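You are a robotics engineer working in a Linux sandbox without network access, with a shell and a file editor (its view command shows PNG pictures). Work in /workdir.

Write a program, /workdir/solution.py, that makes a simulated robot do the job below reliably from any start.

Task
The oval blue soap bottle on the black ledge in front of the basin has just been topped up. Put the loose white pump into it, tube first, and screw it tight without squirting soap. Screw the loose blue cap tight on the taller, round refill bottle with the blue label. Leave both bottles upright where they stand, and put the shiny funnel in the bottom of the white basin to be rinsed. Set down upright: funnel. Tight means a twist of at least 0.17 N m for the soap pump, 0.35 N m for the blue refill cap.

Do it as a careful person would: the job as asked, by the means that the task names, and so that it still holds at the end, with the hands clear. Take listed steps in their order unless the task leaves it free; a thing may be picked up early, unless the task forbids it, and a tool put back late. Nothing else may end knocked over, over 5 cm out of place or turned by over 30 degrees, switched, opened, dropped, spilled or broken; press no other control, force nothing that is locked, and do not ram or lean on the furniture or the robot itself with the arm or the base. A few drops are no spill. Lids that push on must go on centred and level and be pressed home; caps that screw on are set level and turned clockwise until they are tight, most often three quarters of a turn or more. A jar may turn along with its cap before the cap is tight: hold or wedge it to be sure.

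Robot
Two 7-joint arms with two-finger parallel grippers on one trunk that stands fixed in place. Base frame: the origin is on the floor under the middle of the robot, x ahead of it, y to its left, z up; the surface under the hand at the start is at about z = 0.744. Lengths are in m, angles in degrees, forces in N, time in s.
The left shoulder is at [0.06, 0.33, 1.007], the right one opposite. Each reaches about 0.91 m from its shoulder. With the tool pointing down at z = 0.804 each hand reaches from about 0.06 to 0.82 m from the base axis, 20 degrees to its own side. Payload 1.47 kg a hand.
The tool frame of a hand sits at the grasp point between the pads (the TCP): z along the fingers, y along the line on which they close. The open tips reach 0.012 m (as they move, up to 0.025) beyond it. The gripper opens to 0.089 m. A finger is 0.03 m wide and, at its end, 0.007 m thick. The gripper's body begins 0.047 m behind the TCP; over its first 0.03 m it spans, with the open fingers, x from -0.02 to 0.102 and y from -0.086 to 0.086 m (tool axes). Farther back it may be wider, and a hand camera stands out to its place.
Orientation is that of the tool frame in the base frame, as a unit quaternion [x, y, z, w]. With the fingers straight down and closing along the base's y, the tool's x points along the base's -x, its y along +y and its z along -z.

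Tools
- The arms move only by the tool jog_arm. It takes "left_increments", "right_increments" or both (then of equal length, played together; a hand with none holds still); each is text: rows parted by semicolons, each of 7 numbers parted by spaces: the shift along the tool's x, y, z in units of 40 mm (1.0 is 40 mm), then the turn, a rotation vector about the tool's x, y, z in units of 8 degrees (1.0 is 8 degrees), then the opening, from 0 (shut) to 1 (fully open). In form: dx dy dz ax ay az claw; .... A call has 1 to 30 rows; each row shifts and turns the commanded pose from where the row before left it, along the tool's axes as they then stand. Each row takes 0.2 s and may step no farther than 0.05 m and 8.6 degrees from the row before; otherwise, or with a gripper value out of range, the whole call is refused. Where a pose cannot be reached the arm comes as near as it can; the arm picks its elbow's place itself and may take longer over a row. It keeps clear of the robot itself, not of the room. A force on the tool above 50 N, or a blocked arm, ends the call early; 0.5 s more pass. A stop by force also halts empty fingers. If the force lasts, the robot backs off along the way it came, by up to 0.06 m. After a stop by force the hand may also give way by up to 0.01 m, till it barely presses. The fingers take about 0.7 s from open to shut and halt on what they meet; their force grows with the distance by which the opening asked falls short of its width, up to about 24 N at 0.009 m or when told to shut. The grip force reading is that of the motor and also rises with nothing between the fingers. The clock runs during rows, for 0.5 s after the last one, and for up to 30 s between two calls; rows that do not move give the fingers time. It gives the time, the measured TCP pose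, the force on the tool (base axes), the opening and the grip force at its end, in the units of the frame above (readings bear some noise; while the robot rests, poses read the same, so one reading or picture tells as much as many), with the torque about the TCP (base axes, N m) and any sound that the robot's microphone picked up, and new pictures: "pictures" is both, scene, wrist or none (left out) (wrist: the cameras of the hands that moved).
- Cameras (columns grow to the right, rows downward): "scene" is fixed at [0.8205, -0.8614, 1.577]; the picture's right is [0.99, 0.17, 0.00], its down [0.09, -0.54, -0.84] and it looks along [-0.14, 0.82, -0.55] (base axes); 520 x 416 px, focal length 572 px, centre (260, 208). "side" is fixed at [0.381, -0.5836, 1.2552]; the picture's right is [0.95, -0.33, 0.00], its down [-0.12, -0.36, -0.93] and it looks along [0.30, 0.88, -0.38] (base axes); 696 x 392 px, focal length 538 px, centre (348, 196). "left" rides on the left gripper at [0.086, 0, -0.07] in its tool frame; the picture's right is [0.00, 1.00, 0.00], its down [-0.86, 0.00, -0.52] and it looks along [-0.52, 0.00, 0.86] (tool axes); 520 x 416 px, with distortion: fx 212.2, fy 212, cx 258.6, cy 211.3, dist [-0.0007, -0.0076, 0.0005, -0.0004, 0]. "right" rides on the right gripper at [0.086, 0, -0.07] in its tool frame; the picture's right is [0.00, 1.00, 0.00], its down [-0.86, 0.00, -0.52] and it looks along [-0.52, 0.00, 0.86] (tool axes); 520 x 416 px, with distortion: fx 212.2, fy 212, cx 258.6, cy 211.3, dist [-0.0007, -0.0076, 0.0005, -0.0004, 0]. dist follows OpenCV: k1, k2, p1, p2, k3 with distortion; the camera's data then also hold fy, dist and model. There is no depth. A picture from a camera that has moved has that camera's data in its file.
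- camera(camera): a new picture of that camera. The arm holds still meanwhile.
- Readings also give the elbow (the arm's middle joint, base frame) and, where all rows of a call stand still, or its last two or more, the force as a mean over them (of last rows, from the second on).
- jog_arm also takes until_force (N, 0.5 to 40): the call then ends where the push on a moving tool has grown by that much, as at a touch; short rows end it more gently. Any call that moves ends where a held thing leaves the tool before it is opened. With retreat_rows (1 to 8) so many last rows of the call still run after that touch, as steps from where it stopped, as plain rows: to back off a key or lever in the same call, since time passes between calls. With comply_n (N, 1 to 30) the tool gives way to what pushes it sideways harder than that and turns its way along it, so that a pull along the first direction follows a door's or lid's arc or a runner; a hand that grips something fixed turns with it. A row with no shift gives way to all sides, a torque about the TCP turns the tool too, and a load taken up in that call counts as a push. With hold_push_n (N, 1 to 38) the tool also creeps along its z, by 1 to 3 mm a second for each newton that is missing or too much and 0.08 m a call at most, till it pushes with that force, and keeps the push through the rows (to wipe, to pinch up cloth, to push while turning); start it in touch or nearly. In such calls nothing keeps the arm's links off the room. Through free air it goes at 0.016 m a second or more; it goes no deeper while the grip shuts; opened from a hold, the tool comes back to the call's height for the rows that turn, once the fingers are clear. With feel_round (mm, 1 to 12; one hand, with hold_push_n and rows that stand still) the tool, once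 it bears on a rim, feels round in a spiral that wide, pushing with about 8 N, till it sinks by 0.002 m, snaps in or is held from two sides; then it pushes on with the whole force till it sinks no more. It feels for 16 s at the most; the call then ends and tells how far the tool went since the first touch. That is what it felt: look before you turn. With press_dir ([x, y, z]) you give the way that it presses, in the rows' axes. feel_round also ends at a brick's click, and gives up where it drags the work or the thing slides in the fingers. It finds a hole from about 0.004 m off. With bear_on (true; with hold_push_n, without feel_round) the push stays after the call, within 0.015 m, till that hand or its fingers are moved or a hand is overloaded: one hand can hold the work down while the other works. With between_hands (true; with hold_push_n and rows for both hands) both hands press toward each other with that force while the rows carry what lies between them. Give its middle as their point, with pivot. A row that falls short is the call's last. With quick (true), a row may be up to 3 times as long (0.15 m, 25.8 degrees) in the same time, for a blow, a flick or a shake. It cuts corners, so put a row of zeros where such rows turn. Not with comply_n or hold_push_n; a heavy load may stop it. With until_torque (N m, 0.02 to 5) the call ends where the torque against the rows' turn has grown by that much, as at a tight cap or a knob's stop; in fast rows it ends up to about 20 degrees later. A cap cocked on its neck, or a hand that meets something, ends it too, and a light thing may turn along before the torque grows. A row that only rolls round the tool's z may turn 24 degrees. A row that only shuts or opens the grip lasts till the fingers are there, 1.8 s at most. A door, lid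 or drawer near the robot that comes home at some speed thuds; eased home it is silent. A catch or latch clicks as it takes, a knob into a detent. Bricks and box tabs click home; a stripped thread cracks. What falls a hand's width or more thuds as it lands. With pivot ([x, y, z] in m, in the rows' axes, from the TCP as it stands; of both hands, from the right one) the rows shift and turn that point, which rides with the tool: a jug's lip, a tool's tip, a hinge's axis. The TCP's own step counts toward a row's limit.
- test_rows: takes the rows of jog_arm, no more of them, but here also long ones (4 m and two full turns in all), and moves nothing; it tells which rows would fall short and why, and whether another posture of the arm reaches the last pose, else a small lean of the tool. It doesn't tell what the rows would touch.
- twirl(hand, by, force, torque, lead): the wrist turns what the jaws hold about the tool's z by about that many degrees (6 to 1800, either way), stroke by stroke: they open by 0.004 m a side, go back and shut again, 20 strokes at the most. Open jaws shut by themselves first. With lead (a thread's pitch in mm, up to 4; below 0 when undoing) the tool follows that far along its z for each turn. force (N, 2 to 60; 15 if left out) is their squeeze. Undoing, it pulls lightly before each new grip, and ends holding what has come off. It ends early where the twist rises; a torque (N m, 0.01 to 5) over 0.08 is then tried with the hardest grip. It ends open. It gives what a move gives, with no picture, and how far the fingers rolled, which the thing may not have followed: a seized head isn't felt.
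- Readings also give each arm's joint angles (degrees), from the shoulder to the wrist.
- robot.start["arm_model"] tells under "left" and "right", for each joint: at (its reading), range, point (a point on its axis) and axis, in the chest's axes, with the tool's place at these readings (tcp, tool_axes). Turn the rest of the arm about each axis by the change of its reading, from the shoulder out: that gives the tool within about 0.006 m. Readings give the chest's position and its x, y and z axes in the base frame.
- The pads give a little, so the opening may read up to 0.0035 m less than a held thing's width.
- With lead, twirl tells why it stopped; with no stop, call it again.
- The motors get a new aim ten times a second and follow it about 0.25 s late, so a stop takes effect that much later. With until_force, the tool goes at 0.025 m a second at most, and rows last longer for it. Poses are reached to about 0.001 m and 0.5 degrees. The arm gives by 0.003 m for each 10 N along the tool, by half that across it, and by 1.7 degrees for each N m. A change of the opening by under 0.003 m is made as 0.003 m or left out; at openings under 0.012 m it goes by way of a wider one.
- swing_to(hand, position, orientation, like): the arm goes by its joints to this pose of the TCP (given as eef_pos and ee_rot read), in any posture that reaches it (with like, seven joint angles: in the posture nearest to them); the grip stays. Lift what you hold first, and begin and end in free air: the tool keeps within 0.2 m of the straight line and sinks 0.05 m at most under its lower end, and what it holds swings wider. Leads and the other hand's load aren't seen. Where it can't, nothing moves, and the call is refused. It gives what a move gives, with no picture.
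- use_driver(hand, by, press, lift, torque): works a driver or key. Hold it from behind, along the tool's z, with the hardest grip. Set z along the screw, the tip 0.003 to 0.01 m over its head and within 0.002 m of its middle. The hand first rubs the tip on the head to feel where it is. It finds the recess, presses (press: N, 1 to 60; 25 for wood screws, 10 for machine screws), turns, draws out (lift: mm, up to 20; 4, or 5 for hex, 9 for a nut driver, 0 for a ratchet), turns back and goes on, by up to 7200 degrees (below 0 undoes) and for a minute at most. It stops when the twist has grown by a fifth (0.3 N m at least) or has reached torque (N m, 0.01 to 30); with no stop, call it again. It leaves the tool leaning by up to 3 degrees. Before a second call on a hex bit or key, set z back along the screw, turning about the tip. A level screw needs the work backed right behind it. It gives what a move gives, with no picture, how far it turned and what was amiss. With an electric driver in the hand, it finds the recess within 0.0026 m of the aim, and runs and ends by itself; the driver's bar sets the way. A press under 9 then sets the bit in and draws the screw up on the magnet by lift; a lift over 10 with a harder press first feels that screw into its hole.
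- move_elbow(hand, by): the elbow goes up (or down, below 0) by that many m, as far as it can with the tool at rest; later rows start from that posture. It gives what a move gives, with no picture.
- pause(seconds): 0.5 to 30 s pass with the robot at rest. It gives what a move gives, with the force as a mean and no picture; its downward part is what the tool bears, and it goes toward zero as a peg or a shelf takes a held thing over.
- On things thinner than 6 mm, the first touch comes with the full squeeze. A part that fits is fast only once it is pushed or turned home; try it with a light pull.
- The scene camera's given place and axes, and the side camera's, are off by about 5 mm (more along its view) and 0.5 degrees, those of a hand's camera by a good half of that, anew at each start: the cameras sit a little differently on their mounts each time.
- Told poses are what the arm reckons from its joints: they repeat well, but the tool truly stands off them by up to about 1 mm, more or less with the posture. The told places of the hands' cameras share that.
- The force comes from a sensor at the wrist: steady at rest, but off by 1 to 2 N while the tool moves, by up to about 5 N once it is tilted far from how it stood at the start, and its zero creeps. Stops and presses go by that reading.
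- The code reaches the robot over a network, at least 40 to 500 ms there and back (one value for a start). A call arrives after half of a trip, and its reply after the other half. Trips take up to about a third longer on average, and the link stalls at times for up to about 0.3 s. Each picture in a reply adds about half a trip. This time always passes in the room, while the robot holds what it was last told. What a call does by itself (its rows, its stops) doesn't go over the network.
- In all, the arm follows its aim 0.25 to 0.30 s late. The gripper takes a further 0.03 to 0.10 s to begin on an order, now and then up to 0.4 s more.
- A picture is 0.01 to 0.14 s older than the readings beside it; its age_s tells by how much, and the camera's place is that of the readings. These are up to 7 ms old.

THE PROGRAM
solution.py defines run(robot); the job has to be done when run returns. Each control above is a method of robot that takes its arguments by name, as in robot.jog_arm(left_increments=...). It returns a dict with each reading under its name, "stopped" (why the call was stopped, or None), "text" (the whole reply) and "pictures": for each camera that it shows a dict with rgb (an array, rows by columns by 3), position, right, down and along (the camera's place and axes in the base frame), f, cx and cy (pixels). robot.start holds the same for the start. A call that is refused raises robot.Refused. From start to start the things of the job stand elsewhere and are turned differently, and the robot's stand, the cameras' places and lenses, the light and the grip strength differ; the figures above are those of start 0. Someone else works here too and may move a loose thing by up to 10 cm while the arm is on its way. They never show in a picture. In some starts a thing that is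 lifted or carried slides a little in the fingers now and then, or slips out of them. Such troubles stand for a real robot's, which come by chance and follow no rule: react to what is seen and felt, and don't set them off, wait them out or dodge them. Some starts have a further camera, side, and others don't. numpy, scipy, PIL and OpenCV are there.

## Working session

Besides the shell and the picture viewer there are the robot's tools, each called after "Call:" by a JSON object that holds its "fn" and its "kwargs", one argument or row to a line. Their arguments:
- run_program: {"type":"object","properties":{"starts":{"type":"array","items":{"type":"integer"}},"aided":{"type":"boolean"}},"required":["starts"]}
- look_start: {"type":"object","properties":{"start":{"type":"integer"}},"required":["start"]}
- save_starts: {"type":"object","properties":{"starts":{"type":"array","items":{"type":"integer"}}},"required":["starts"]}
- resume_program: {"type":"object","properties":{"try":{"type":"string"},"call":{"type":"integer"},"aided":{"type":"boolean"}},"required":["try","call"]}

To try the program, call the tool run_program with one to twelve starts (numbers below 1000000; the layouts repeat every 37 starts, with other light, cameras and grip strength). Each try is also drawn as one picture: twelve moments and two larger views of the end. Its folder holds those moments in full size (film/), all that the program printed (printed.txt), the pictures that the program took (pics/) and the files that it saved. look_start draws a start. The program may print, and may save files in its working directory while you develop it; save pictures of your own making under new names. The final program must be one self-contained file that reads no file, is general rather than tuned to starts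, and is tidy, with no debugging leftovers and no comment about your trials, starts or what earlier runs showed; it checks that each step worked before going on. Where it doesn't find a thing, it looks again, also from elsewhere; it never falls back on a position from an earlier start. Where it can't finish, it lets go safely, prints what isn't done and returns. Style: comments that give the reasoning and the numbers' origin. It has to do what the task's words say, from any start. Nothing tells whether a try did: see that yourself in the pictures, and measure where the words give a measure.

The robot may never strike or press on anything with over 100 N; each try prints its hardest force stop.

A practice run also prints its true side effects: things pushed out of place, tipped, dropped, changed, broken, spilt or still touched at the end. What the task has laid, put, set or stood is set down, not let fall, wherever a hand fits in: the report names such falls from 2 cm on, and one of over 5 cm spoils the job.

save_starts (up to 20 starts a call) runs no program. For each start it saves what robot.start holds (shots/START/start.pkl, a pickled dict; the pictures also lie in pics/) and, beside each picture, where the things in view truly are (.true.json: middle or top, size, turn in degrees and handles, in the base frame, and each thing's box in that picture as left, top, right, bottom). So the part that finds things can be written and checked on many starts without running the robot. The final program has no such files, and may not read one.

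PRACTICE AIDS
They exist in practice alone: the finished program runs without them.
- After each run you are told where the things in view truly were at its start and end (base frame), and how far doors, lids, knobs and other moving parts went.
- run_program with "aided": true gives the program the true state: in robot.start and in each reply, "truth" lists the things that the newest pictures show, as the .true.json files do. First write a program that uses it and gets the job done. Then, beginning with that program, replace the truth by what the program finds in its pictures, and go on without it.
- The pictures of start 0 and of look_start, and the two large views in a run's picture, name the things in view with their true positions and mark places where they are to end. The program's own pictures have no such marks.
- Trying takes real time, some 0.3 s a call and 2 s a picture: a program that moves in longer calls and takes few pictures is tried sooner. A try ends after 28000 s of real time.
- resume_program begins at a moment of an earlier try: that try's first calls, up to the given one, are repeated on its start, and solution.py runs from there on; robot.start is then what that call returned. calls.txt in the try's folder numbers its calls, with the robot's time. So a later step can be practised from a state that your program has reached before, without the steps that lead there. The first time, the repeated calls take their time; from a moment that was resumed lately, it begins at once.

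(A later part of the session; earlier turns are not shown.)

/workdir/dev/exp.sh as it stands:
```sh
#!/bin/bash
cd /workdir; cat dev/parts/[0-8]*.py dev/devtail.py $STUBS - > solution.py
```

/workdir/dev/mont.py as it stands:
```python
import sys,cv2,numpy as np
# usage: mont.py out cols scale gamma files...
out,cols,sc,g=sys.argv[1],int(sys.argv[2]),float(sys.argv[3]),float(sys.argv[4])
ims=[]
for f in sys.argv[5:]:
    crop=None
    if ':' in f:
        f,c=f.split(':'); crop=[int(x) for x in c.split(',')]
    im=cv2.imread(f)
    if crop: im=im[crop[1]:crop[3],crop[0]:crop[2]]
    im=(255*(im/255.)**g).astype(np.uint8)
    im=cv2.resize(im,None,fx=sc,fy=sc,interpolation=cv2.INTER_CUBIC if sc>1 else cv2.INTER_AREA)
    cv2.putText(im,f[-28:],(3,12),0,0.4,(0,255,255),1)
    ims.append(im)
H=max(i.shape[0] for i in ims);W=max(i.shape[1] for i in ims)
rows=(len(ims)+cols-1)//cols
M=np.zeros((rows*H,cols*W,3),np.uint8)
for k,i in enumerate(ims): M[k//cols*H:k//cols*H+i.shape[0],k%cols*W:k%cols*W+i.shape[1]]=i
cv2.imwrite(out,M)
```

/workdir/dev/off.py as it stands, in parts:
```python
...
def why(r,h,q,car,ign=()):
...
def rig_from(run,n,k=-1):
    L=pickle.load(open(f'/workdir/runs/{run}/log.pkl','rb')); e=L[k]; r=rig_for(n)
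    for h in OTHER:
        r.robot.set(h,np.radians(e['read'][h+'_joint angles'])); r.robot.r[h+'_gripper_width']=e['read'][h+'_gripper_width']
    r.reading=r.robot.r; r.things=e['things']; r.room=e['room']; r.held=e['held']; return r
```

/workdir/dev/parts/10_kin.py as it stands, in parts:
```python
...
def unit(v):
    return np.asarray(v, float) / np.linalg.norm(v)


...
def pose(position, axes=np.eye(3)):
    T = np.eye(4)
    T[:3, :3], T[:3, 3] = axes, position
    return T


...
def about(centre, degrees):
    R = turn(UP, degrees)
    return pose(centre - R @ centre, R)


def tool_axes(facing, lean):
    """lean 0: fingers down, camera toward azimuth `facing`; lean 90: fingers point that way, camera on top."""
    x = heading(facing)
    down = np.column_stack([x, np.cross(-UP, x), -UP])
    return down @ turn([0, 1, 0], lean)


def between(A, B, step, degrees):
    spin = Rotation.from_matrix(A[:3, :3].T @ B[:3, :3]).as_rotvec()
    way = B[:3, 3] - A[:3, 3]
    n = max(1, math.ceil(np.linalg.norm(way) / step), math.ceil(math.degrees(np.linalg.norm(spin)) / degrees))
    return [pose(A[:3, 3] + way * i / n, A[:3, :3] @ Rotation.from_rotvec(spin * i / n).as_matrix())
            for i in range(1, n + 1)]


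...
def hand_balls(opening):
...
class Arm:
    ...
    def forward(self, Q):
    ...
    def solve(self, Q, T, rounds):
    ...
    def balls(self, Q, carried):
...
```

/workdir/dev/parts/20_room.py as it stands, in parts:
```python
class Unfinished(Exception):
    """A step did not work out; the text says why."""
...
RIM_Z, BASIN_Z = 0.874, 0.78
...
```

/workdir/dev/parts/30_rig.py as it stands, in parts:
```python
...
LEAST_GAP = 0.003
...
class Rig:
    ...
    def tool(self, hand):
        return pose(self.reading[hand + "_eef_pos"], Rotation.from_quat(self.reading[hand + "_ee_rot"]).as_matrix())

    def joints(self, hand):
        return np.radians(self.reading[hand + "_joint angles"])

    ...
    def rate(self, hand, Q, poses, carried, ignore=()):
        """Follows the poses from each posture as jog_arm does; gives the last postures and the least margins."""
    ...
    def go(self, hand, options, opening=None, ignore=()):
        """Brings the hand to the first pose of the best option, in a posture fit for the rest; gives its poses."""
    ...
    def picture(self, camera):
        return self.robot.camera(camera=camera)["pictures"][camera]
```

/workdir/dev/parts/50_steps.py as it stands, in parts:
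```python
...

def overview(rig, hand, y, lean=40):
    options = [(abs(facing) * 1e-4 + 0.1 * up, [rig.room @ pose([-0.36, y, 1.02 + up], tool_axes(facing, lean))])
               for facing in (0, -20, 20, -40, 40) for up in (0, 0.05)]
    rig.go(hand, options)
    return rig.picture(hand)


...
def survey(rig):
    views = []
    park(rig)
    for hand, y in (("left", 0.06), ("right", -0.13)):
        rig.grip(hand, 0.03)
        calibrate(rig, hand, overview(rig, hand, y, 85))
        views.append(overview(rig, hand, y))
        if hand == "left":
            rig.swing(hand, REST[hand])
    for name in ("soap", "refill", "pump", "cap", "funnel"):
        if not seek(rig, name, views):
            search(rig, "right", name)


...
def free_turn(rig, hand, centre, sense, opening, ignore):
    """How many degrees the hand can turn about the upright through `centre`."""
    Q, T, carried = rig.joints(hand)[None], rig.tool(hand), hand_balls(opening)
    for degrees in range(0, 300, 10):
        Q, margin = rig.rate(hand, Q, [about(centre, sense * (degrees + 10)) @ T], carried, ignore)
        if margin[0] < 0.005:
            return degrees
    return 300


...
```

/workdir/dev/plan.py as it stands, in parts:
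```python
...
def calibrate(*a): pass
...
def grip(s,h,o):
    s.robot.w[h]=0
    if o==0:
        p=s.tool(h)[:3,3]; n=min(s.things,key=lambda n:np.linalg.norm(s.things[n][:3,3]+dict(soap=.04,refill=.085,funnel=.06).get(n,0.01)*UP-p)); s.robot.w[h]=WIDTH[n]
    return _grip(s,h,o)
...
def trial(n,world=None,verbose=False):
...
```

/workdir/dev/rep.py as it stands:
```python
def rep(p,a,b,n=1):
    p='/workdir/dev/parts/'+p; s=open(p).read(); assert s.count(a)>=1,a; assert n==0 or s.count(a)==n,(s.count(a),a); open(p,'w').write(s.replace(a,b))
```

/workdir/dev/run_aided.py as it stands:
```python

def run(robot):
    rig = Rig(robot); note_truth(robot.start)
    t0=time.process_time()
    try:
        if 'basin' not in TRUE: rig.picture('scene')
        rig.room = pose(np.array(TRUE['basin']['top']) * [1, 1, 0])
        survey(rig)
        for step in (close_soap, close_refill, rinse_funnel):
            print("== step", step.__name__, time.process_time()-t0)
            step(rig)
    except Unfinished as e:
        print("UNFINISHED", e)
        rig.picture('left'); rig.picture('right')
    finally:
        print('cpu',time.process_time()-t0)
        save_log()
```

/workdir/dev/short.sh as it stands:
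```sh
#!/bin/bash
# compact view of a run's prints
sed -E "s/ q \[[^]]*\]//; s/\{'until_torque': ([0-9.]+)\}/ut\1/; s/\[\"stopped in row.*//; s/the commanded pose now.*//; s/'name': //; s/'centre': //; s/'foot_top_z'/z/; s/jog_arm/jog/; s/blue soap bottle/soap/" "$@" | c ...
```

```bash
cd /workdir; cat > /tmp/t.py <<'E'
__name__='x'
exec(open('/workdir/dev/plan.py').read())
_ft=free_turn
def free_turn(rig,hand,centre,sense,opening,ignore):
    d=_ft(rig,hand,centre,sense,opening,ignore)
    Q,T=rig.joints(hand)[None],rig.tool(hand)
    for a in range(0,d+11,10): Q,m=rig.rate(hand,Q,[about(centre,-a)@T],hand_balls(opening),ignore)
    builtins.print(d,np.degrees(rig.joints(hand)).round(),'->',np.degrees(Q[0]).round(),m,why(rig,hand,Q[0],hand_balls(opening)),'R',np.degrees(rig.joints('right')).round(), rig.tool('right')[2,3].round(3), rig.tool('right')[2,2].round(2))
    if d==0: raise Unfinished('x')
    return d
trial(4)
E
python /tmp/t.py | cut -c1-300
```

```text
270 [-89. -40.  94. 121.  46.  65.  76.] -> [-121.   -9.  135.  124.    8.   50. -175.] [-1.] {'soap': ((0.009), (14)), 'pump': ((-0.013), (30))} R [  37.   74.   47.   83. -135.  101.  131.] 0.793 -0.12
90 [-100.  -17.  112.  123.   20.   52.    5.] -> [-115.  -10.  129.  124.   11.   50.  -89.] [0.005] {'arm': ((0.005), ((20), (37))), 'soap': ((0.008), (16)), 'pump': ((-0.013), (30))} R [  37.   74.   47.   83. -135.  101.  131.] 0.793 -0.12
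0 [-105.  -14.  118.  124.   16.   51.   97.] -> [-107.  -13.  119.  124.   15.   51.   88.] [0.004] {'arm': ((0.004), ((31), (37))), 'soap': ((0.008), (25)), 'pump': ((0.007), (18))} R [  37.   74.   47.   83. -135.  101.  131.] 0.793 -0.12
4 [0.766 0.22 ] FAIL x @ ['close_soap:259', 'screw:246'] short 0 t 118 hops 19 cpu 1.5 270|90
```

```bash
cd /workdir; ls runs/021_start4/pics | grep png | tr '\n' ' '; python dev/mont.py /tmp/m.png 4 0.8 0.8 $(ls runs/021_start4/pics/*.png | sed -n '5,16p')
```

```text
000_left.png 000_right.png 000_scene.png 000_side.png 008_left.png 012_left.png 025_right.png 028_right.png 033_right.png 036_right.png 040_right.png 042_right.png 049_right.png 053_right.png 056_right.png 060_right.png 063_right.png 073_right.png 078_right.png 082_left.png 083_right.png 092_right.png 102_right.png 116_right.png 132_right.png 137_right.png 138_left.png 139_right.png 
```

View /tmp/m.png

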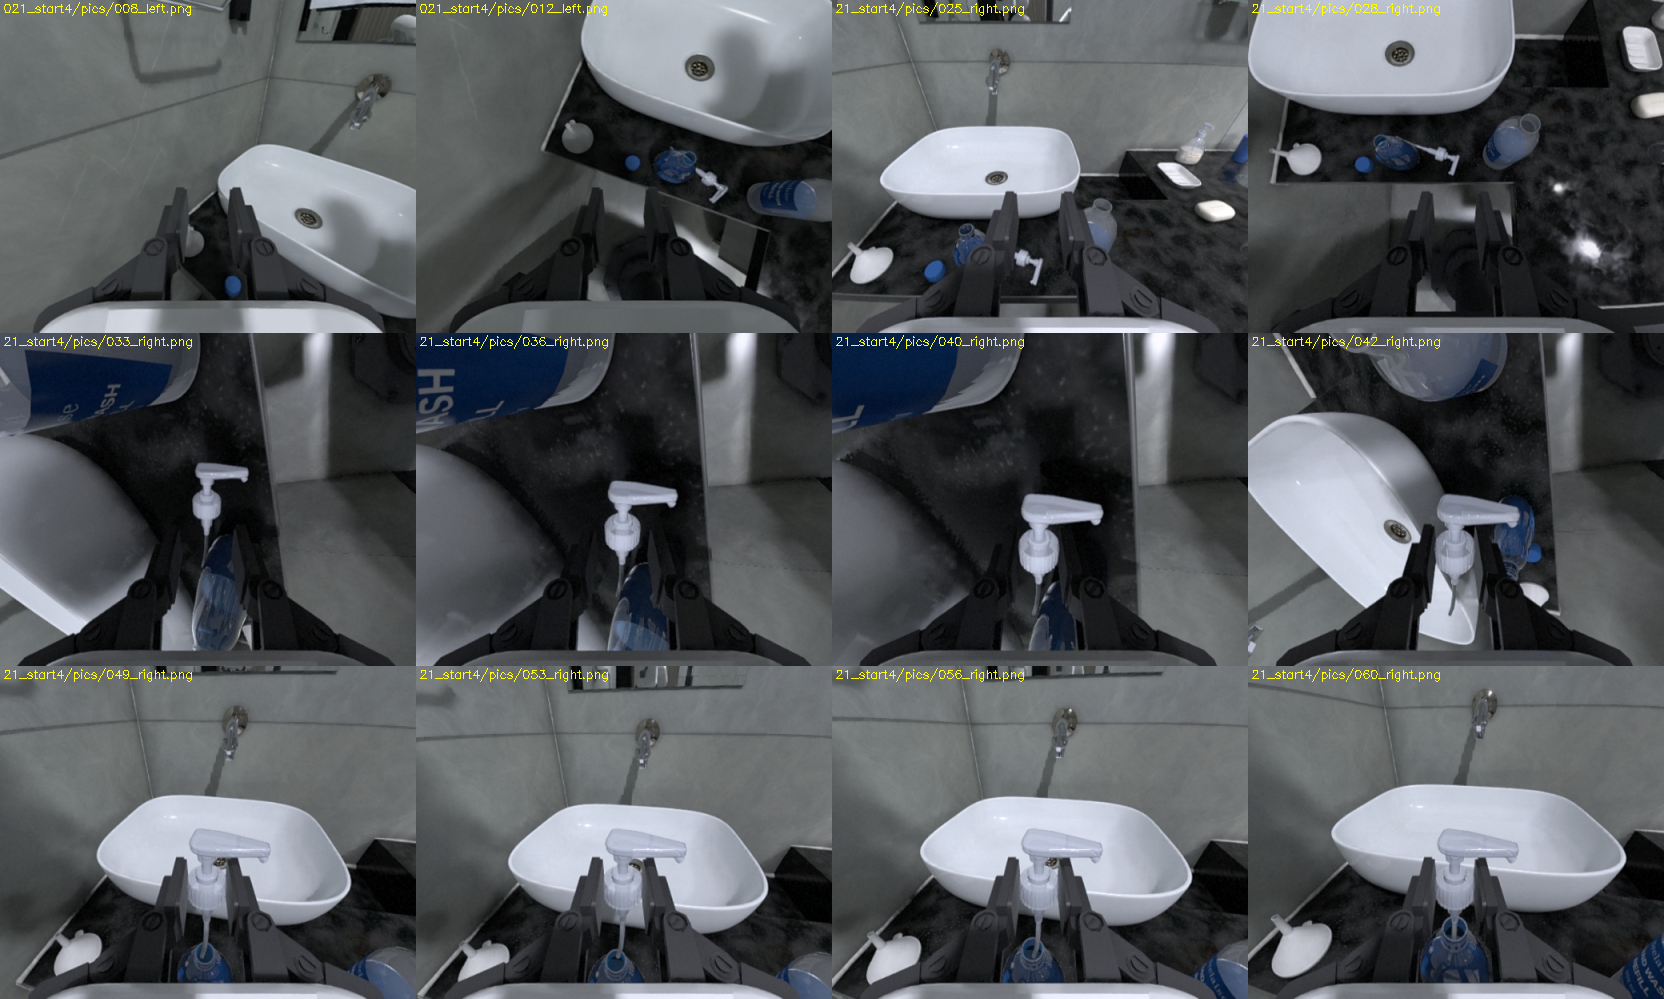

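```bash
cd /workdir; python - <<'E'
import sys,re; sys.path.insert(0,'dev')
from rep import rep
rep('50_steps.py','        if margin[0] < 0.005:\n            return degrees','        if margin[0] < LEAST_GAP - 0.001:\n            return degrees')
rep('50_steps.py','''def overview(rig, hand, y, lean=40):
    options = [(abs(facing) * 1e-4 + 0.1 * up, [rig.room @ pose([-0.36, y, 1.02 + up], tool_axes(facing, lean))])
''','''def face_basin(rig, hand):
    options = []
    for facing in range(-45, 46, 15):
        for lean in (80, 65, 50):
            R = tool_axes(facing, lean)
            options.append((abs(facing) * 1e-4, [rig.room @ pose([0, 0, BASIN_Z] - 0.23 * R @ unit([-0.086, 0, 0.07]), R)]))
    rig.go(hand, options, 0.05)
    return rig.picture(hand)


def overview(rig, hand, y):
    options = [(abs(facing) * 1e-4 + 0.1 * up, [rig.room @ pose([-0.36, y, 1.02 + up], tool_axes(facing, 40))])
''')
rep('50_steps.py','''        rig.grip(hand, 0.03)
        calibrate(rig, hand, overview(rig, hand, y, 85))
''','''        calibrate(rig, hand, face_basin(rig, hand))
''')
E
time python dev/plan.py 0 4 7 8 14 19 18 2>&1 | cut -c1-200; STUBS=dev/stubs.py dev/exp.sh < dev/run_aided.py
```

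```text
0 [0.916 0.17 ] ok short 5 t 291 hops 44 cpu 15.8 270|180|123|lean 20|120|120|120|120|120|lean 40
4 [0.766 0.22 ] ok short 0 t 277 hops 38 cpu 6.9 270|180|123|lean 20|180|190|200|lean 30
7 [0.766 0.22 ] ok short 0 t 288 hops 45 cpu 8.5 290|180|123|lean 20|190|180|180|lean 30
8 [0.766 0.22 ] FAIL no free way for the left arm @ ['rinse_funnel:303', 'go:222'] short 0 t 259 hops 38 cpu 15.9 270|180|123|lean 20|190|190|123|lean 30
14 [0.766 0.27 ] ok short 0 t 268 hops 40 cpu 10.1 270|190|123|lean 20|190|190|123|lean 30
19 [0.766 0.27 ] ok short 0 t 260 hops 35 cpu 9.1 260|180|123|lean 20|190|190|123|lean 30
18 [0.766 0.22 ] ok short 0 t 291 hops 46 cpu 8.5 270|180|123|lean 20|190|200|123|lean 30
real	1m16.111s
user	1m15.344s
sys	0m0.143s
```

Call:
{"fn": "run_program", "kwargs": {
  "starts": [4],
  "aided": true
}}

```text
start 4: the program ran to its end; ended at 322 s after 194 calls; force stops 0; side effects: funnel is still touched; picture: runs/022_start4/film.png
truly, at the start (base frame, m): blue soap bottle middle [0.516, 0.207, 0.805], turned -96.0 degrees; soap refill bottle middle [0.524, -0.01, 0.83], turned 169.0 degrees; funnel middle [0.519, 0.434, 0.783], turned 41.0 degrees; basin top [0.766, 0.22, 0.78], turned -90.0 degrees; blue refill cap middle [0.5, 0.29, 0.753], turned -90.0 degrees; soap pump head middle [0.504, 0.09, 0.755], slid to -0.0 (shut 0.0, open 0.011); soap pump middle [0.538, 0.165, 0.758], turned -19.0 degrees
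truly, at the end (base frame, m): blue soap bottle middle [0.516, 0.206, 0.805], turned -96.0 degrees; soap refill bottle middle [0.523, -0.01, 0.83], turned 166.0 degrees; funnel middle [0.516, 0.431, 0.809], turned 41.0 degrees; basin top [0.766, 0.22, 0.78], turned -90.0 degrees; blue refill cap middle [0.523, -0.01, 0.91], turned -175.0 degrees; soap pump head middle [0.515, 0.215, 0.895], slid to -0.0 (shut 0.0, open 0.011); soap pump middle [0.516, 0.206, 0.813], turned -172.0 degrees; bar of soap middle [0.645, -0.385, 0.759], turned -80.0 degrees
truly, parts that move: soap pump head slides from 0 (shut) to 11 (open) mm: -0 at the start, -0 to -0 on the way, -0 at the end; spare pump head slides from 0 (shut) to 11 (open) mm: -0 at the start, -0 to -0 on the way, -0 at the end; tap knob turns from 0 (shut) to 90 (open) degrees: 0 at the start, 0 to 0 on the way, 0 at the end
 -65, 21, 92]  F [-0.2, -1.1, 0.1] M [0.11, -0.02, 0.04] w 0.0299 0.0  
#180 snap left 
#181 307.8 jog_arm left {'until_force': 5} [0.5083, 0.4242, 0.8466] q [-85, 3, 74, 144, -67, 21, 94]  F [-0.4, -0.2, -0.2] M [0.05, -0.05, 0.0] w 0.0299 0.1 stopped in row 3 (left hand): the arm was blocked (forearm on something outside); the commanded pose is now the measured one ['the left forearm leant on something, up to 31 N', 'stops so far: 1', 'stopped in row 3 (left hand): the arm was blocked (forearm on something outside); the commanded pose is now the measured one']
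#182 308.9 jog_arm left  [0.5083, 0.4242, 0.8467] q [-85, 3, 74, 144, -67, 21, 94]  F [-0.1, -0.5, -0.2] M [0.07, -0.02, 0.02] w 0.0299 0.0  ['stops so far: 1']
#183 310.1 jog_arm left  [0.5002, 0.4158, 0.9008] q [-57, -16, 50, 149, -22, 18, 59]  F [-0.2, -1.1, 0.6] M [0.1, 0.0, 0.05] w 0.0299 0.2  ['stops so far: 1']
#184 311.4 jog_arm left  [0.4844, 0.413, 0.8771] q [-49, -14, 39, 157, -21, 6, 42]  F [-0.3, -0.5, -0.1] M [0.06, -0.04, 0.03] w 0.0299 0.0  ['stops so far: 1']
#185 312.4 jog_arm left  [0.4841, 0.4125, 0.8771] q [-49, -14, 38, 157, -21, 6, 41]  F [-0.3, -0.4, -0.1] M [0.05, -0.03, 0.03] w 0.0299 0.1  ['stops so far: 1']
#186 snap left 
#187 315.4 jog_arm left {'until_force': 5} [0.5029, 0.4222, 0.84] q [-110, -7, 93, 150, -53, 1, 68]  F [-0.4, -0.7, 0.0] M [0.07, -0.03, 0.03] w 0.0299 0.0  ['stops so far: 1']
#188 snap left 
#189 317.4 jog_arm left {'until_force': 5} [0.5104, 0.4276, 0.8252] q [-127, -12, 110, 150, -45, -4, 62]  F [-0.2, -0.8, -0.2] M [0.11, -0.04, 0.05] w 0.0299 0.1  ['stops so far: 1']
#190 318.5 jog_arm left  [0.5103, 0.4272, 0.8252] q [-128, -12, 111, 150, -45, -4, 62]  F [0.3, -1.1, 1.4] M [0.08, -0.04, 0.05] w 0.0107 28.3  ['stops so far: 1']
#191 snap left 
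   held moved [-0.0012  0.0004 -0.0007] 0
#192 321.0 jog_arm left  [0.5078, 0.425, 0.8519] q [-111, 3, 95, 147, -64, 11, 74]  F [-0.3, -0.4, -0.4] M [0.08, -0.06, 0.03] w 0.0107 27.6 stopped in row 7 (left hand): the arm was blocked (forearm on something outside); the commanded pose is now the measured one ['the left forearm leant on something, up to 47 N', 'stops so far: 2', 'stopped in row 7 (left hand): the arm was blocked (forearm on something outside); the commanded pose is now the measured one']
UNFINISHED the left arm was stopped in row 7 (left hand): the arm was blocked (forearm on something outside); the commanded pose is now the measured one
#193 snap left 
#194 snap right 
cpu 5.3107086379999995
```

```bash
cd /workdir; W=160 dev/short.sh runs/022_start4/printed.txt | sed -n '/close_refill/,$p' | sed -n '10,100p'; grep -E '^#17[0-9]' runs/022_start4/printed.txt | cut -c1-110
```

```text
#117 197.0 swing_to left  [0.5573, 0.128, 1.0672] dq 0 F [0.5, -0.4, -0.6] M [0.02, 0.03, 0.01] w 0.0383 0.0  
#118 198.5 swing_to left  [0.5504, 0.1151, 1.2182] dq 2 F [0.6, -1.4, -0.8] M [0.06, -0.02, 0.15] w 0.0383 0.0  
#119 200.1 swing_to left  [0.4901, 0.3509, 0.8706] dq 8 F [0.2, -0.7, -0.1] M [0.09, 0.02, 0.07] w 0.0383 0.2  
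#120 201.6 swing_to left  [0.4803, 0.3019, 0.8301] dq 13 F [0.2, -0.3, -0.4] M [0.04, 0.02, 0.01] w 0.0383 0.1  
#121 203.1 jog left  [0.48, 0.301, 0.8308]  F [0.4, -0.5, -0.5] M [0.06, 0.04, 0.01] w 0.0452 0.1  
#122 snap left 
#123 206.1 jog left {'until_force': 5} [0.4921, 0.2952, 0.7911]  F [0.3, -0.6, -0.4] M [0.07, 0.03, 0.01] w 0.0452 0.0  
#124 snap left 
#125 208.1 jog left {'until_force': 5} [0.4982, 0.2909, 0.7735]  F [-0.2, -0.6, -0.6] M [0.06, -0.04, 0.03] w 0.0452 0.0  
#126 209.9 jog left  [0.4982, 0.291, 0.7737]  F [-0.2, -0.6, -0.4] M [0.08, -0.03, 0.04] w 0.0331 28.1  
#127 snap left 
   held moved [0. 0. 0.] 0
#128 212.6 jog left  [0.4971, 0.2918, 0.8225]  F [0.1, -0.5, -0.7] M [0.06, 0.0, 0.01] w 0.0331 27.7  
#129 snap left 
   held moved [ 0.0001 -0.0002 -0.0002] 0
#130 218.2 jog left  [0.5221, -0.0104, 0.9747]  F [0.1, -0.2, -0.6] M [0.02, 0.0, 0.01] w 0.0331 28.2  
#131 219.1 jog left  [0.5214, -0.0092, 0.9747]  F [0.0, -0.2, -0.5] M [0.02, -0.02, 0.01] w 0.0331 27.4  
#132 snap left 
   held moved [-0.0003  0.0002  0.0001] 0
#133 snap right 
#134 221.1 jog left  [0.5227, -0.0091, 0.9495]  F [0.1, -0.4, -0.7] M [0.04, 0.01, 0.01] w 0.0331 27.6  
#135 224.3 jog left {'until_force': 3} [0.5228, -0.0092, 0.9348]  F [-0.4, -0.3, -0.2] M [0.04, 0.01, 0.01] w 0.0331 27.6 stopped in row 12 (left hand): the for
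#136 snap right 
#137 231.5 jog left ut0.12 [0.5264, -0.009, 0.934]  F [-0.3, 0.7, -4.1] M [-0.04, -0.03, 0.05] w 0.0331 27.5  
#138 235.7 jog left ut0.12 [0.5258, -0.0116, 0.9333]  F [0.1, 1.0, -3.8] M [-0.08, -0.06, 0.03] w 0.0331 28.0  
stroke 190.02256653791395 190.02256653791395 0.0
#139 236.9 jog left  [0.5259, -0.0117, 0.9344]  F [-0.2, 0.5, 0.0] M [-0.07, -0.02, 0.01] w 0.0432 0.1  
#140 238.1 jog left  [0.5254, -0.0113, 0.9647]  F [-0.3, 0.8, -0.1] M [-0.1, -0.05, 0.02] w 0.0432 0.0  
#141 239.6 jog left  [0.5254, -0.0112, 0.9646]  F [-0.4, 0.6, 0.0] M [-0.08, -0.05, 0.01] w 0.0432 0.0  
#142 244.1 swing_to left  [0.5241, -0.01, 0.9601] dq 2 F [-0.1, 0.0, -0.2] M [0.0, -0.01, 0.0] w 0.0432 0.2  
#143 245.1 jog left  [0.5248, -0.0107, 0.9599]  F [-0.3, 0.2, -0.5] M [-0.03, -0.04, 0.0] w 0.0432 0.0  
#144 snap left 
#145 snap right 
#146 247.4 jog left  [0.5233, -0.0106, 0.9299]  F [-0.2, 0.3, -0.2] M [-0.04, -0.02, 0.0] w 0.0435 0.1  
#147 248.3 jog left  [0.5245, -0.0096, 0.9289]  F [0.2, 0.5, -0.5] M [-0.05, 0.02, 0.01] w 0.0432 0.0  
#148 249.3 jog left  [0.5241, -0.0098, 0.9302]  F [-0.2, 0.2, -0.5] M [-0.03, -0.03, 0.0] w 0.0435 0.0  
#149 251.1 jog left  [0.524, -0.01, 0.9303]  F [0.5, -0.6, 0.0] M [-0.06, 0.05, 0.01] w 0.0331 28.1  
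#150 257.9 jog left ut0.12 [0.5243, -0.01, 0.9294]  F [0.3, 0.0, -0.4] M [-0.06, -0.04, 0.02] w 0.0331 27.9  
#151 262.1 jog left ut0.12 [0.5238, -0.0103, 0.9291]  F [1.5, 1.0, -0.2] M [-0.01, -0.13, 0.03] w 0.0331 27.6  
stroke 190.1779061465157 380.20047268442966 0.0
#152 264.1 jog left  [0.5237, -0.0103, 0.9303]  F [-0.5, 0.3, -0.3] M [-0.05, -0.07, 0.0] w 0.0432 0.0  
#153 265.3 jog left  [0.5229, -0.0107, 0.96]  F [0.1, 0.4, -0.3] M [-0.07, 0.03, 0.0] w 0.0432 0.0  
#154 266.8 jog left  [0.5231, -0.0104, 0.9598]  F [0.0, 0.5, -0.3] M [-0.08, 0.01, 0.0] w 0.0432 0.2  
#155 271.4 swing_to left  [0.5239, -0.0101, 0.958] dq 3 F [-0.2, 0.1, -0.2] M [-0.02, -0.02, 0.0] w 0.0432 0.1  
#156 272.4 jog left  [0.5239, -0.0101, 0.958]  F [-0.2, 0.1, -0.2] M [-0.02, -0.02, 0.0] w 0.0432 0.1  
#157 snap left 
#158 snap right 
#159 274.4 jog left  [0.5243, -0.0099, 0.929]  F [-0.4, 0.3, -0.3] M [-0.05, -0.05, 0.01] w 0.0432 0.1  
#160 276.1 jog left  [0.5244, -0.01, 0.9292]  F [-0.4, 0.3, -0.2] M [-0.05, -0.09, 0.01] w 0.0328 28.1  
#161 279.1 jog left ut0.12 [0.5245, -0.01, 0.9288]  F [0.1, 0.5, 0.0] M [-0.05, -0.09, -0.2] w 0.0328 28.0 stopped in row 11 (left hand): the torque grew by the
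#162 280.5 jog left  [0.5245, -0.0103, 0.9288]  F [1.3, 0.8, -0.3] M [-0.05, -0.32, 0.21] w 0.0328 27.6  
#163 281.9 jog left  [0.5245, -0.0101, 0.9288]  F [1.2, 0.0, 0.1] M [-0.16, -0.4, 0.3] w 0.0328 28.0  
#164 283.3 jog left  [0.5243, -0.0103, 0.9288]  F [1.8, 1.0, -0.3] M [-0.15, -0.4, 0.33] w 0.0328 27.7  
#165 284.7 jog left  [0.5239, -0.0101, 0.9287]  F [3.0, 0.3, -0.3] M [-0.15, -0.44, 0.4] w 0.0328 27.9  
#166 286.1 jog left  [0.5239, -0.0108, 0.929]  F [2.9, 0.1, -0.5] M [-0.25, -0.26, 0.47] w 0.0328 27.9  
#167 287.5 jog left  [0.5244, -0.0107, 0.9287]  F [1.4, 1.0, 2.3] M [-0.16, -0.36, 0.47] w 0.0328 27.5  
#168 288.9 jog left  [0.5238, -0.0103, 0.9289]  F [0.4, -0.8, 2.2] M [-0.22, -0.32, 0.54] w 0.0328 28.5  
#169 290.3 jog left  [0.5239, -0.0105, 0.9289]  F [-0.4, -0.3, 2.6] M [-0.16, -0.22, 0.59] w 0.0331 27.8  
stroke 69.8060828913847 450.00655557581433 0.54
#170 291.5 jog left  [0.5232, -0.01, 0.9276]  F [-0.3, 0.3, -0.2] M [-0.04, -0.04, 0.0] w 0.0432 0.1  
#171 292.7 jog left  [0.5232, -0.0102, 0.9578]  F [-0.4, 0.5, -0.5] M [-0.07, -0.06, 0.0] w 0.0432 0.0  
#172 294.1 jog right  [0.5189, -0.0097, 0.83]  F [0.1, -0.5, 0.1] M [-0.01, 0.0, 0.08] w 0.0887 0.0  
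#173 295.5 jog right  [0.4486, -0.0099, 0.8305]  F [0.5, -0.2, 0.5] M [-0.01, 0.06, 0.04] w 0.0887 0.1  
== step rinse_funnel 4.839338668
lean 30
#174 296.9 jog left  [0.5234, -0.0101, 0.9579]  F [-0.4, 0.4, -0.5] M [-0.05, -0.06, 0.0] w 0.0299 0.0  
#175 298.9 swing_to left  [0.5546, -0.0049, 0.9898] dq 2 F [-0.1, -0.3, -0.8] M [0.02, -0.03, 0.02] w 0.0299 0.0  
#176 301.0 swing_to left  [0.5002, 0.4172, 0.9008] dq 2 F [-0.3, -0.4, 0.1] M [0.05, -0.03, 0.01] w 0.0299 0.0  
#177 302.0 jog left  [0.5009, 0.4156, 0.9007]  F [-0.2, -0.5, 0.0] M [0.05, -0.02, 0.02] w 0.0299 0.0  
#178 snap left 
#179 305.5 jog left {'until_force': 5} [0.508, 0.4224, 0.8488]  F [-0.2, -1.1, 0.1] M [0.11, -0.02, 0.04] w 0.0299 0.0  
#180 snap left 
#181 307.8 jog left {'until_force': 5} [0.5083, 0.4242, 0.8466]  F [-0.4, -0.2, -0.2] M [0.05, -0.05, 0.0] w 0.0299 0.1 stopped in row 3 (left hand): the arm wa
#182 308.9 jog left  [0.5083, 0.4242, 0.8467]  F [-0.1, -0.5, -0.2] M [0.07, -0.02, 0.02] w 0.0299 0.0  ['stops so far: 1']
#183 310.1 jog left  [0.5002, 0.4158, 0.9008]  F [-0.2, -1.1, 0.6] M [0.1, 0.0, 0.05] w 0.0299 0.2  ['stops so far: 1']
#184 311.4 jog left  [0.4844, 0.413, 0.8771]  F [-0.3, -0.5, -0.1] M [0.06, -0.04, 0.03] w 0.0299 0.0  ['stops so far: 1']
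#185 312.4 jog left  [0.4841, 0.4125, 0.8771]  F [-0.3, -0.4, -0.1] M [0.05, -0.03, 0.03] w 0.0299 0.1  ['stops so far: 1']
#186 snap left 
#187 315.4 jog left {'until_force': 5} [0.5029, 0.4222, 0.84]  F [-0.4, -0.7, 0.0] M [0.07, -0.03, 0.03] w 0.0299 0.0  ['stops so far: 1']
#188 snap left 
#189 317.4 jog left {'until_force': 5} [0.5104, 0.4276, 0.8252]  F [-0.2, -0.8, -0.2] M [0.11, -0.04, 0.05] w 0.0299 0.1  ['stops so far: 1']
#190 318.5 jog left  [0.5103, 0.4272, 0.8252]  F [0.3, -1.1, 1.4] M [0.08, -0.04, 0.05] w 0.0107 28.3  ['stops so far: 1']
#191 snap left 
   held moved [-0.0012  0.0004 -0.0007] 0
#192 321.0 jog left  [0.5078, 0.425, 0.8519]  F [-0.3, -0.4, -0.4] M [0.08, -0.06, 0.03] w 0.0107 27.6 stopped in row 7 (left hand): the arm was blocked (forear
UNFINISHED the left arm was stopped in row 7 (left hand): the arm was blocked (forearm on something outside); the commanded pose is now the measured one
#193 snap left 
#194 snap right 
cpu 5.3107086379999995
#170 291.5 jog_arm left  [0.5232, -0.01, 0.9276] q [-18, 55, 82, 90, -54, 84, -43]  F [-0.3, 0.3, -0.2] M [-0.
#171 292.7 jog_arm left  [0.5232, -0.0102, 0.9578] q [-17, 53, 83, 87, -52, 87, -44]  F [-0.4, 0.5, -0.5] M [-
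#172 294.1 jog_arm right  [0.5189, -0.0097, 0.83] q [18, 42, 36, 133, -138, 99, 156]  F [0.1, -0.5, 0.1] M [-0
#173 295.5 jog_arm right  [0.4486, -0.0099, 0.8305] q [22, 41, 41, 140, -130, 107, 160]  F [0.5, -0.2, 0.5] M 
#174 296.9 jog_arm left  [0.5234, -0.0101, 0.9579] q [-17, 53, 83, 87, -52, 87, -44]  F [-0.4, 0.4, -0.5] M [-
#175 298.9 swing_to left  [0.5546, -0.0049, 0.9898] q [-25, 21, 66, 107, -30, 46, 4] dq 2 F [-0.1, -0.3, -0.8]
#176 301.0 swing_to left  [0.5002, 0.4172, 0.9008] q [-57, -15, 49, 149, -21, 18, 58] dq 2 F [-0.3, -0.4, 0.1]
#177 302.0 jog_arm left  [0.5009, 0.4156, 0.9007] q [-57, -15, 51, 149, -22, 19, 60]  F [-0.2, -0.5, 0.0] M [0
#178 snap left 
#179 305.5 jog_arm left {'until_force': 5} [0.508, 0.4224, 0.8488] q [-94, 3, 83, 144, -65, 21, 92]  F [-0.2, 
```

View /workdir/runs/022_start4/film.png

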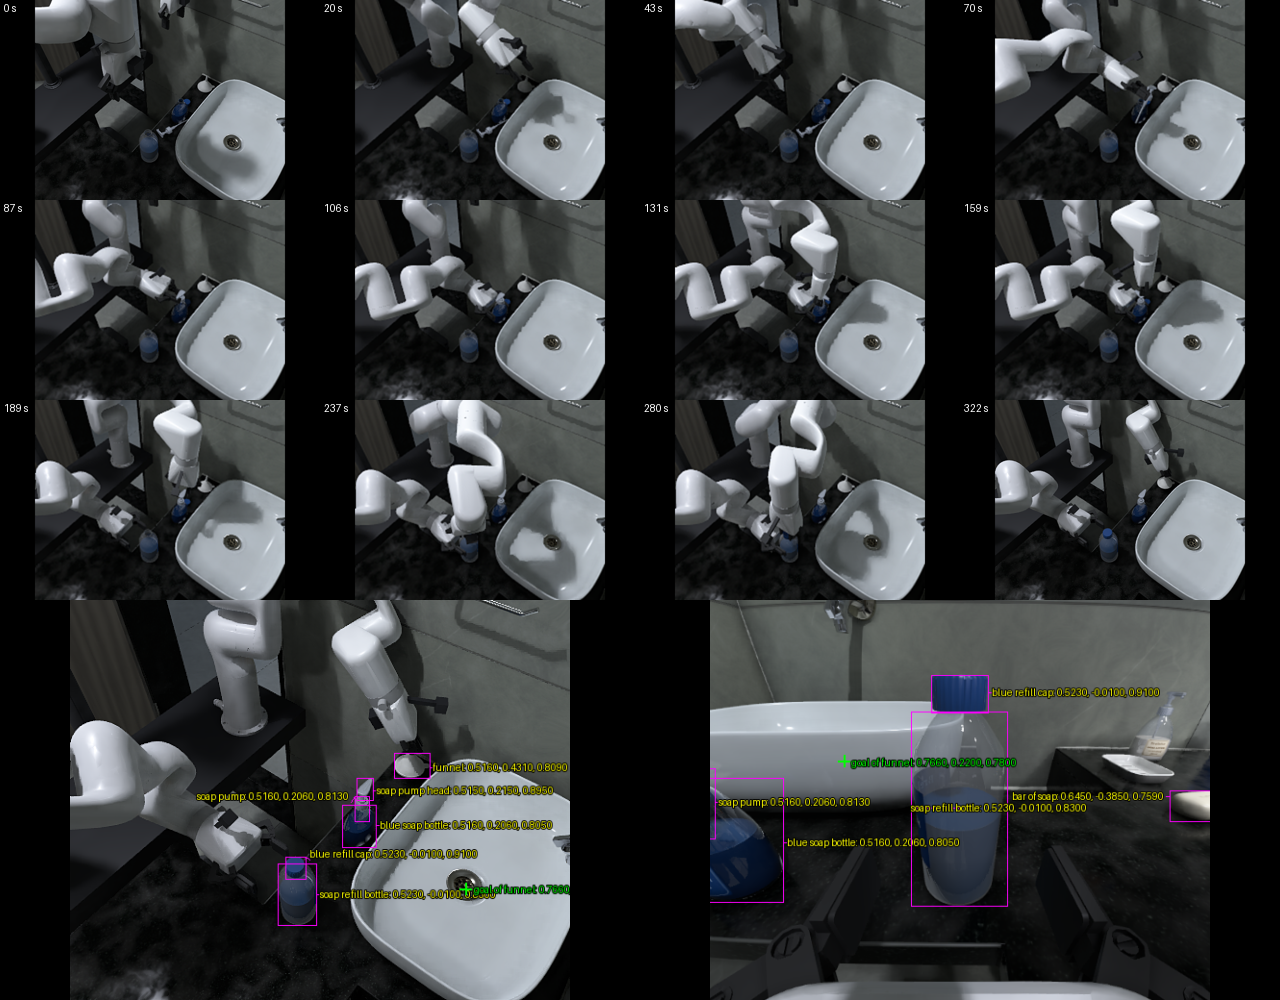

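```bash
cd /workdir; cat > /tmp/t.py <<'E'
exec(open('/workdir/dev/off.py').read())
import re
r=rig_from('022_start4',4); h='left'; arm=r.arms[h]
rows=[]
for l in open('runs/022_start4/printed.txt'):
    m=re.match(r'#(\d+) \S+ (\w+) (left|right).*? q (\[.*?\])',l)
    if m: rows.append((int(m[1]),m[2],m[3],np.radians(eval(m[4]))))
last={}
for n,c,h,q in rows:
    arm=r.arms[h]
    if c=='jog_arm' and h in last:
        p,R=arm.forward(np.array([last[h],q]))[:2]; Q=last[h][None]
        for T in between(pose(p[0],R[0]),pose(p[1],R[1]),0.01,4): Q,ok=arm.solve(Q,T,4)
        d=np.degrees(Q[0]-q)
        if np.abs(d).max()>4 or n>175:
            C,Rr=arm.balls(q[None],hand_balls(0.03))
            own=np.linalg.norm(C[0,9:,None]-C[0,None,:4],axis=2)-Rr[9:,None]-Rr[:4]
            print(n,h,np.degrees(q).round(),'err',d.round(),why(r,h,q,hand_balls(.03)) if n>175 else '','own',own.min().round(3),np.unravel_index(own.argmin(),own.shape)[0]+9)
    last[h]=q
print(np.degrees(arm.low),np.degrees(arm.high))
E
python /tmp/t.py | cut -c1-260
```

```text
130 left [  7.   8.  31. 114. -10.  40.  14.] err [ 7. -0. -7.  0.  2. -0. -1.]  own 0.165 9
177 left [-57. -15.  51. 149. -22.  19.  60.] err [-0. -0.  0.  0.  0. -0. -0.] {} own 0.065 9
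179 left [-94.   3.  83. 144. -65.  21.  92.] err [ 4. -2. -4.  0.  2. -1. -1.] {'room': ((-0.005), (6), array([-0.672,  0.218,  1.295])), 'funnel': ((0.014), (25))} own 0.061 10
181 left [-85.   3.  74. 144. -67.  21.  94.] err [-6.  2.  6. -0. -2.  2.  1.] {'room': ((-0.005), (6), array([-0.669,  0.218,  1.295])), 'funnel': ((0.012), (14))} own 0.063 10
182 left [-85.   3.  74. 144. -67.  21.  94.] err [0. 0. 0. 0. 0. 0. 0.] {'room': ((-0.005), (6), array([-0.669,  0.218,  1.295])), 'funnel': ((0.012), (14))} own 0.063 10
183 left [-57. -16.  50. 149. -22.  18.  59.] err [ 0.  0. -0. -0. -0.  0.  0.] {} own 0.065 9
184 left [-49. -14.  39. 157. -21.   6.  42.] err [-0. -0.  0.  0.  0. -0. -0.] {} own 0.049 10
185 left [-49. -14.  38. 157. -21.   6.  41.] err [-0. -0.  0.  0.  0. -0. -0.] {} own 0.05 10
187 left [-110.   -7.   93.  150.  -53.    1.   68.] err [ 1. -1. -1.  0.  3. -1. -2.] {'funnel': ((0.01), (14))} own 0.042 10
189 left [-127.  -12.  110.  150.  -45.   -4.   62.] err [-0.  0.  0. -0. -0.  0.  0.] {'funnel': ((0.006), (14))} own 0.049 10
190 left [-128.  -12.  111.  150.  -45.   -4.   62.] err [ 0. -0. -0.  0.  0. -0. -0.] {'funnel': ((0.006), (14))} own 0.049 10
192 left [-111.    3.   95.  147.  -64.   11.   74.] err [ 1.  0. -1. -0. -0.  0.  0.] {'room': ((-0.01), (6), array([-0.684,  0.22 ,  1.295])), 'funnel': ((0.014), (25))} own 0.052 10
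[-175. -116. -175.   -3. -175.  -95. -175.] [175. 118. 175. 181. 175. 178. 175.]
```

```bash
cd /workdir; cat > /tmp/t.py <<'E'
exec(open('/workdir/dev/off.py').read())
import re
r=rig_from('022_start4',4)
out=[]
for l in open('runs/022_start4/printed.txt'):
    m=re.match(r'#(\d+) \S+ (\w+) (left|right).*? q (\[.*?\])',l)
    if m and m[2]=='jog_arm':
        arm=r.arms[m[3]]; Q=np.radians([eval(m[4])]); tcp,R,points,axes=arm.forward(Q)
        J = np.concatenate([np.cross(axes, tcp[:, None] - points), 0.25 * axes], 2)
        out.append('%s:%.3f'%(m[1],np.linalg.svd(J[0])[1][-1]))
print(' '.join(out))
E
python /tmp/t.py
```

```text
3:0.109 4:0.056 5:0.056 11:0.084 17:0.123 18:0.088 19:0.088 21:0.040 22:0.038 24:0.038 27:0.100 29:0.100 31:0.100 32:0.099 34:0.087 39:0.115 41:0.115 42:0.115 43:0.114 45:0.118 47:0.122 48:0.122 49:0.123 51:0.126 52:0.126 53:0.126 55:0.126 56:0.127 57:0.127 58:0.127 59:0.122 60:0.106 61:0.108 63:0.106 64:0.102 65:0.102 67:0.109 68:0.092 69:0.092 72:0.099 73:0.098 74:0.099 75:0.099 76:0.067 77:0.074 78:0.075 79:0.076 80:0.069 83:0.037 86:0.066 87:0.065 88:0.076 89:0.083 90:0.083 91:0.078 96:0.112 99:0.114 100:0.114 101:0.114 102:0.114 103:0.114 104:0.114 105:0.114 106:0.114 107:0.112 108:0.102 109:0.106 110:0.108 111:0.108 113:0.108 114:0.116 115:0.116 121:0.047 123:0.034 125:0.031 126:0.031 128:0.043 130:0.086 131:0.086 134:0.085 135:0.083 137:0.074 138:0.050 139:0.050 140:0.042 141:0.042 143:0.078 146:0.082 147:0.082 148:0.082 149:0.081 150:0.083 151:0.089 152:0.088 153:0.084 154:0.084 156:0.081 159:0.085 160:0.085 161:0.088 162:0.088 163:0.088 164:0.089 165:0.089 166:0.089 167:0.090 168:0.090 169:0.089 170:0.089 171:0.085 172:0.116 173:0.106 174:0.085 177:0.051 179:0.013 181:0.028 182:0.028 183:0.052 184:0.035 185:0.035 187:0.022 189:0.032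 190:0.032 192:0.018
```

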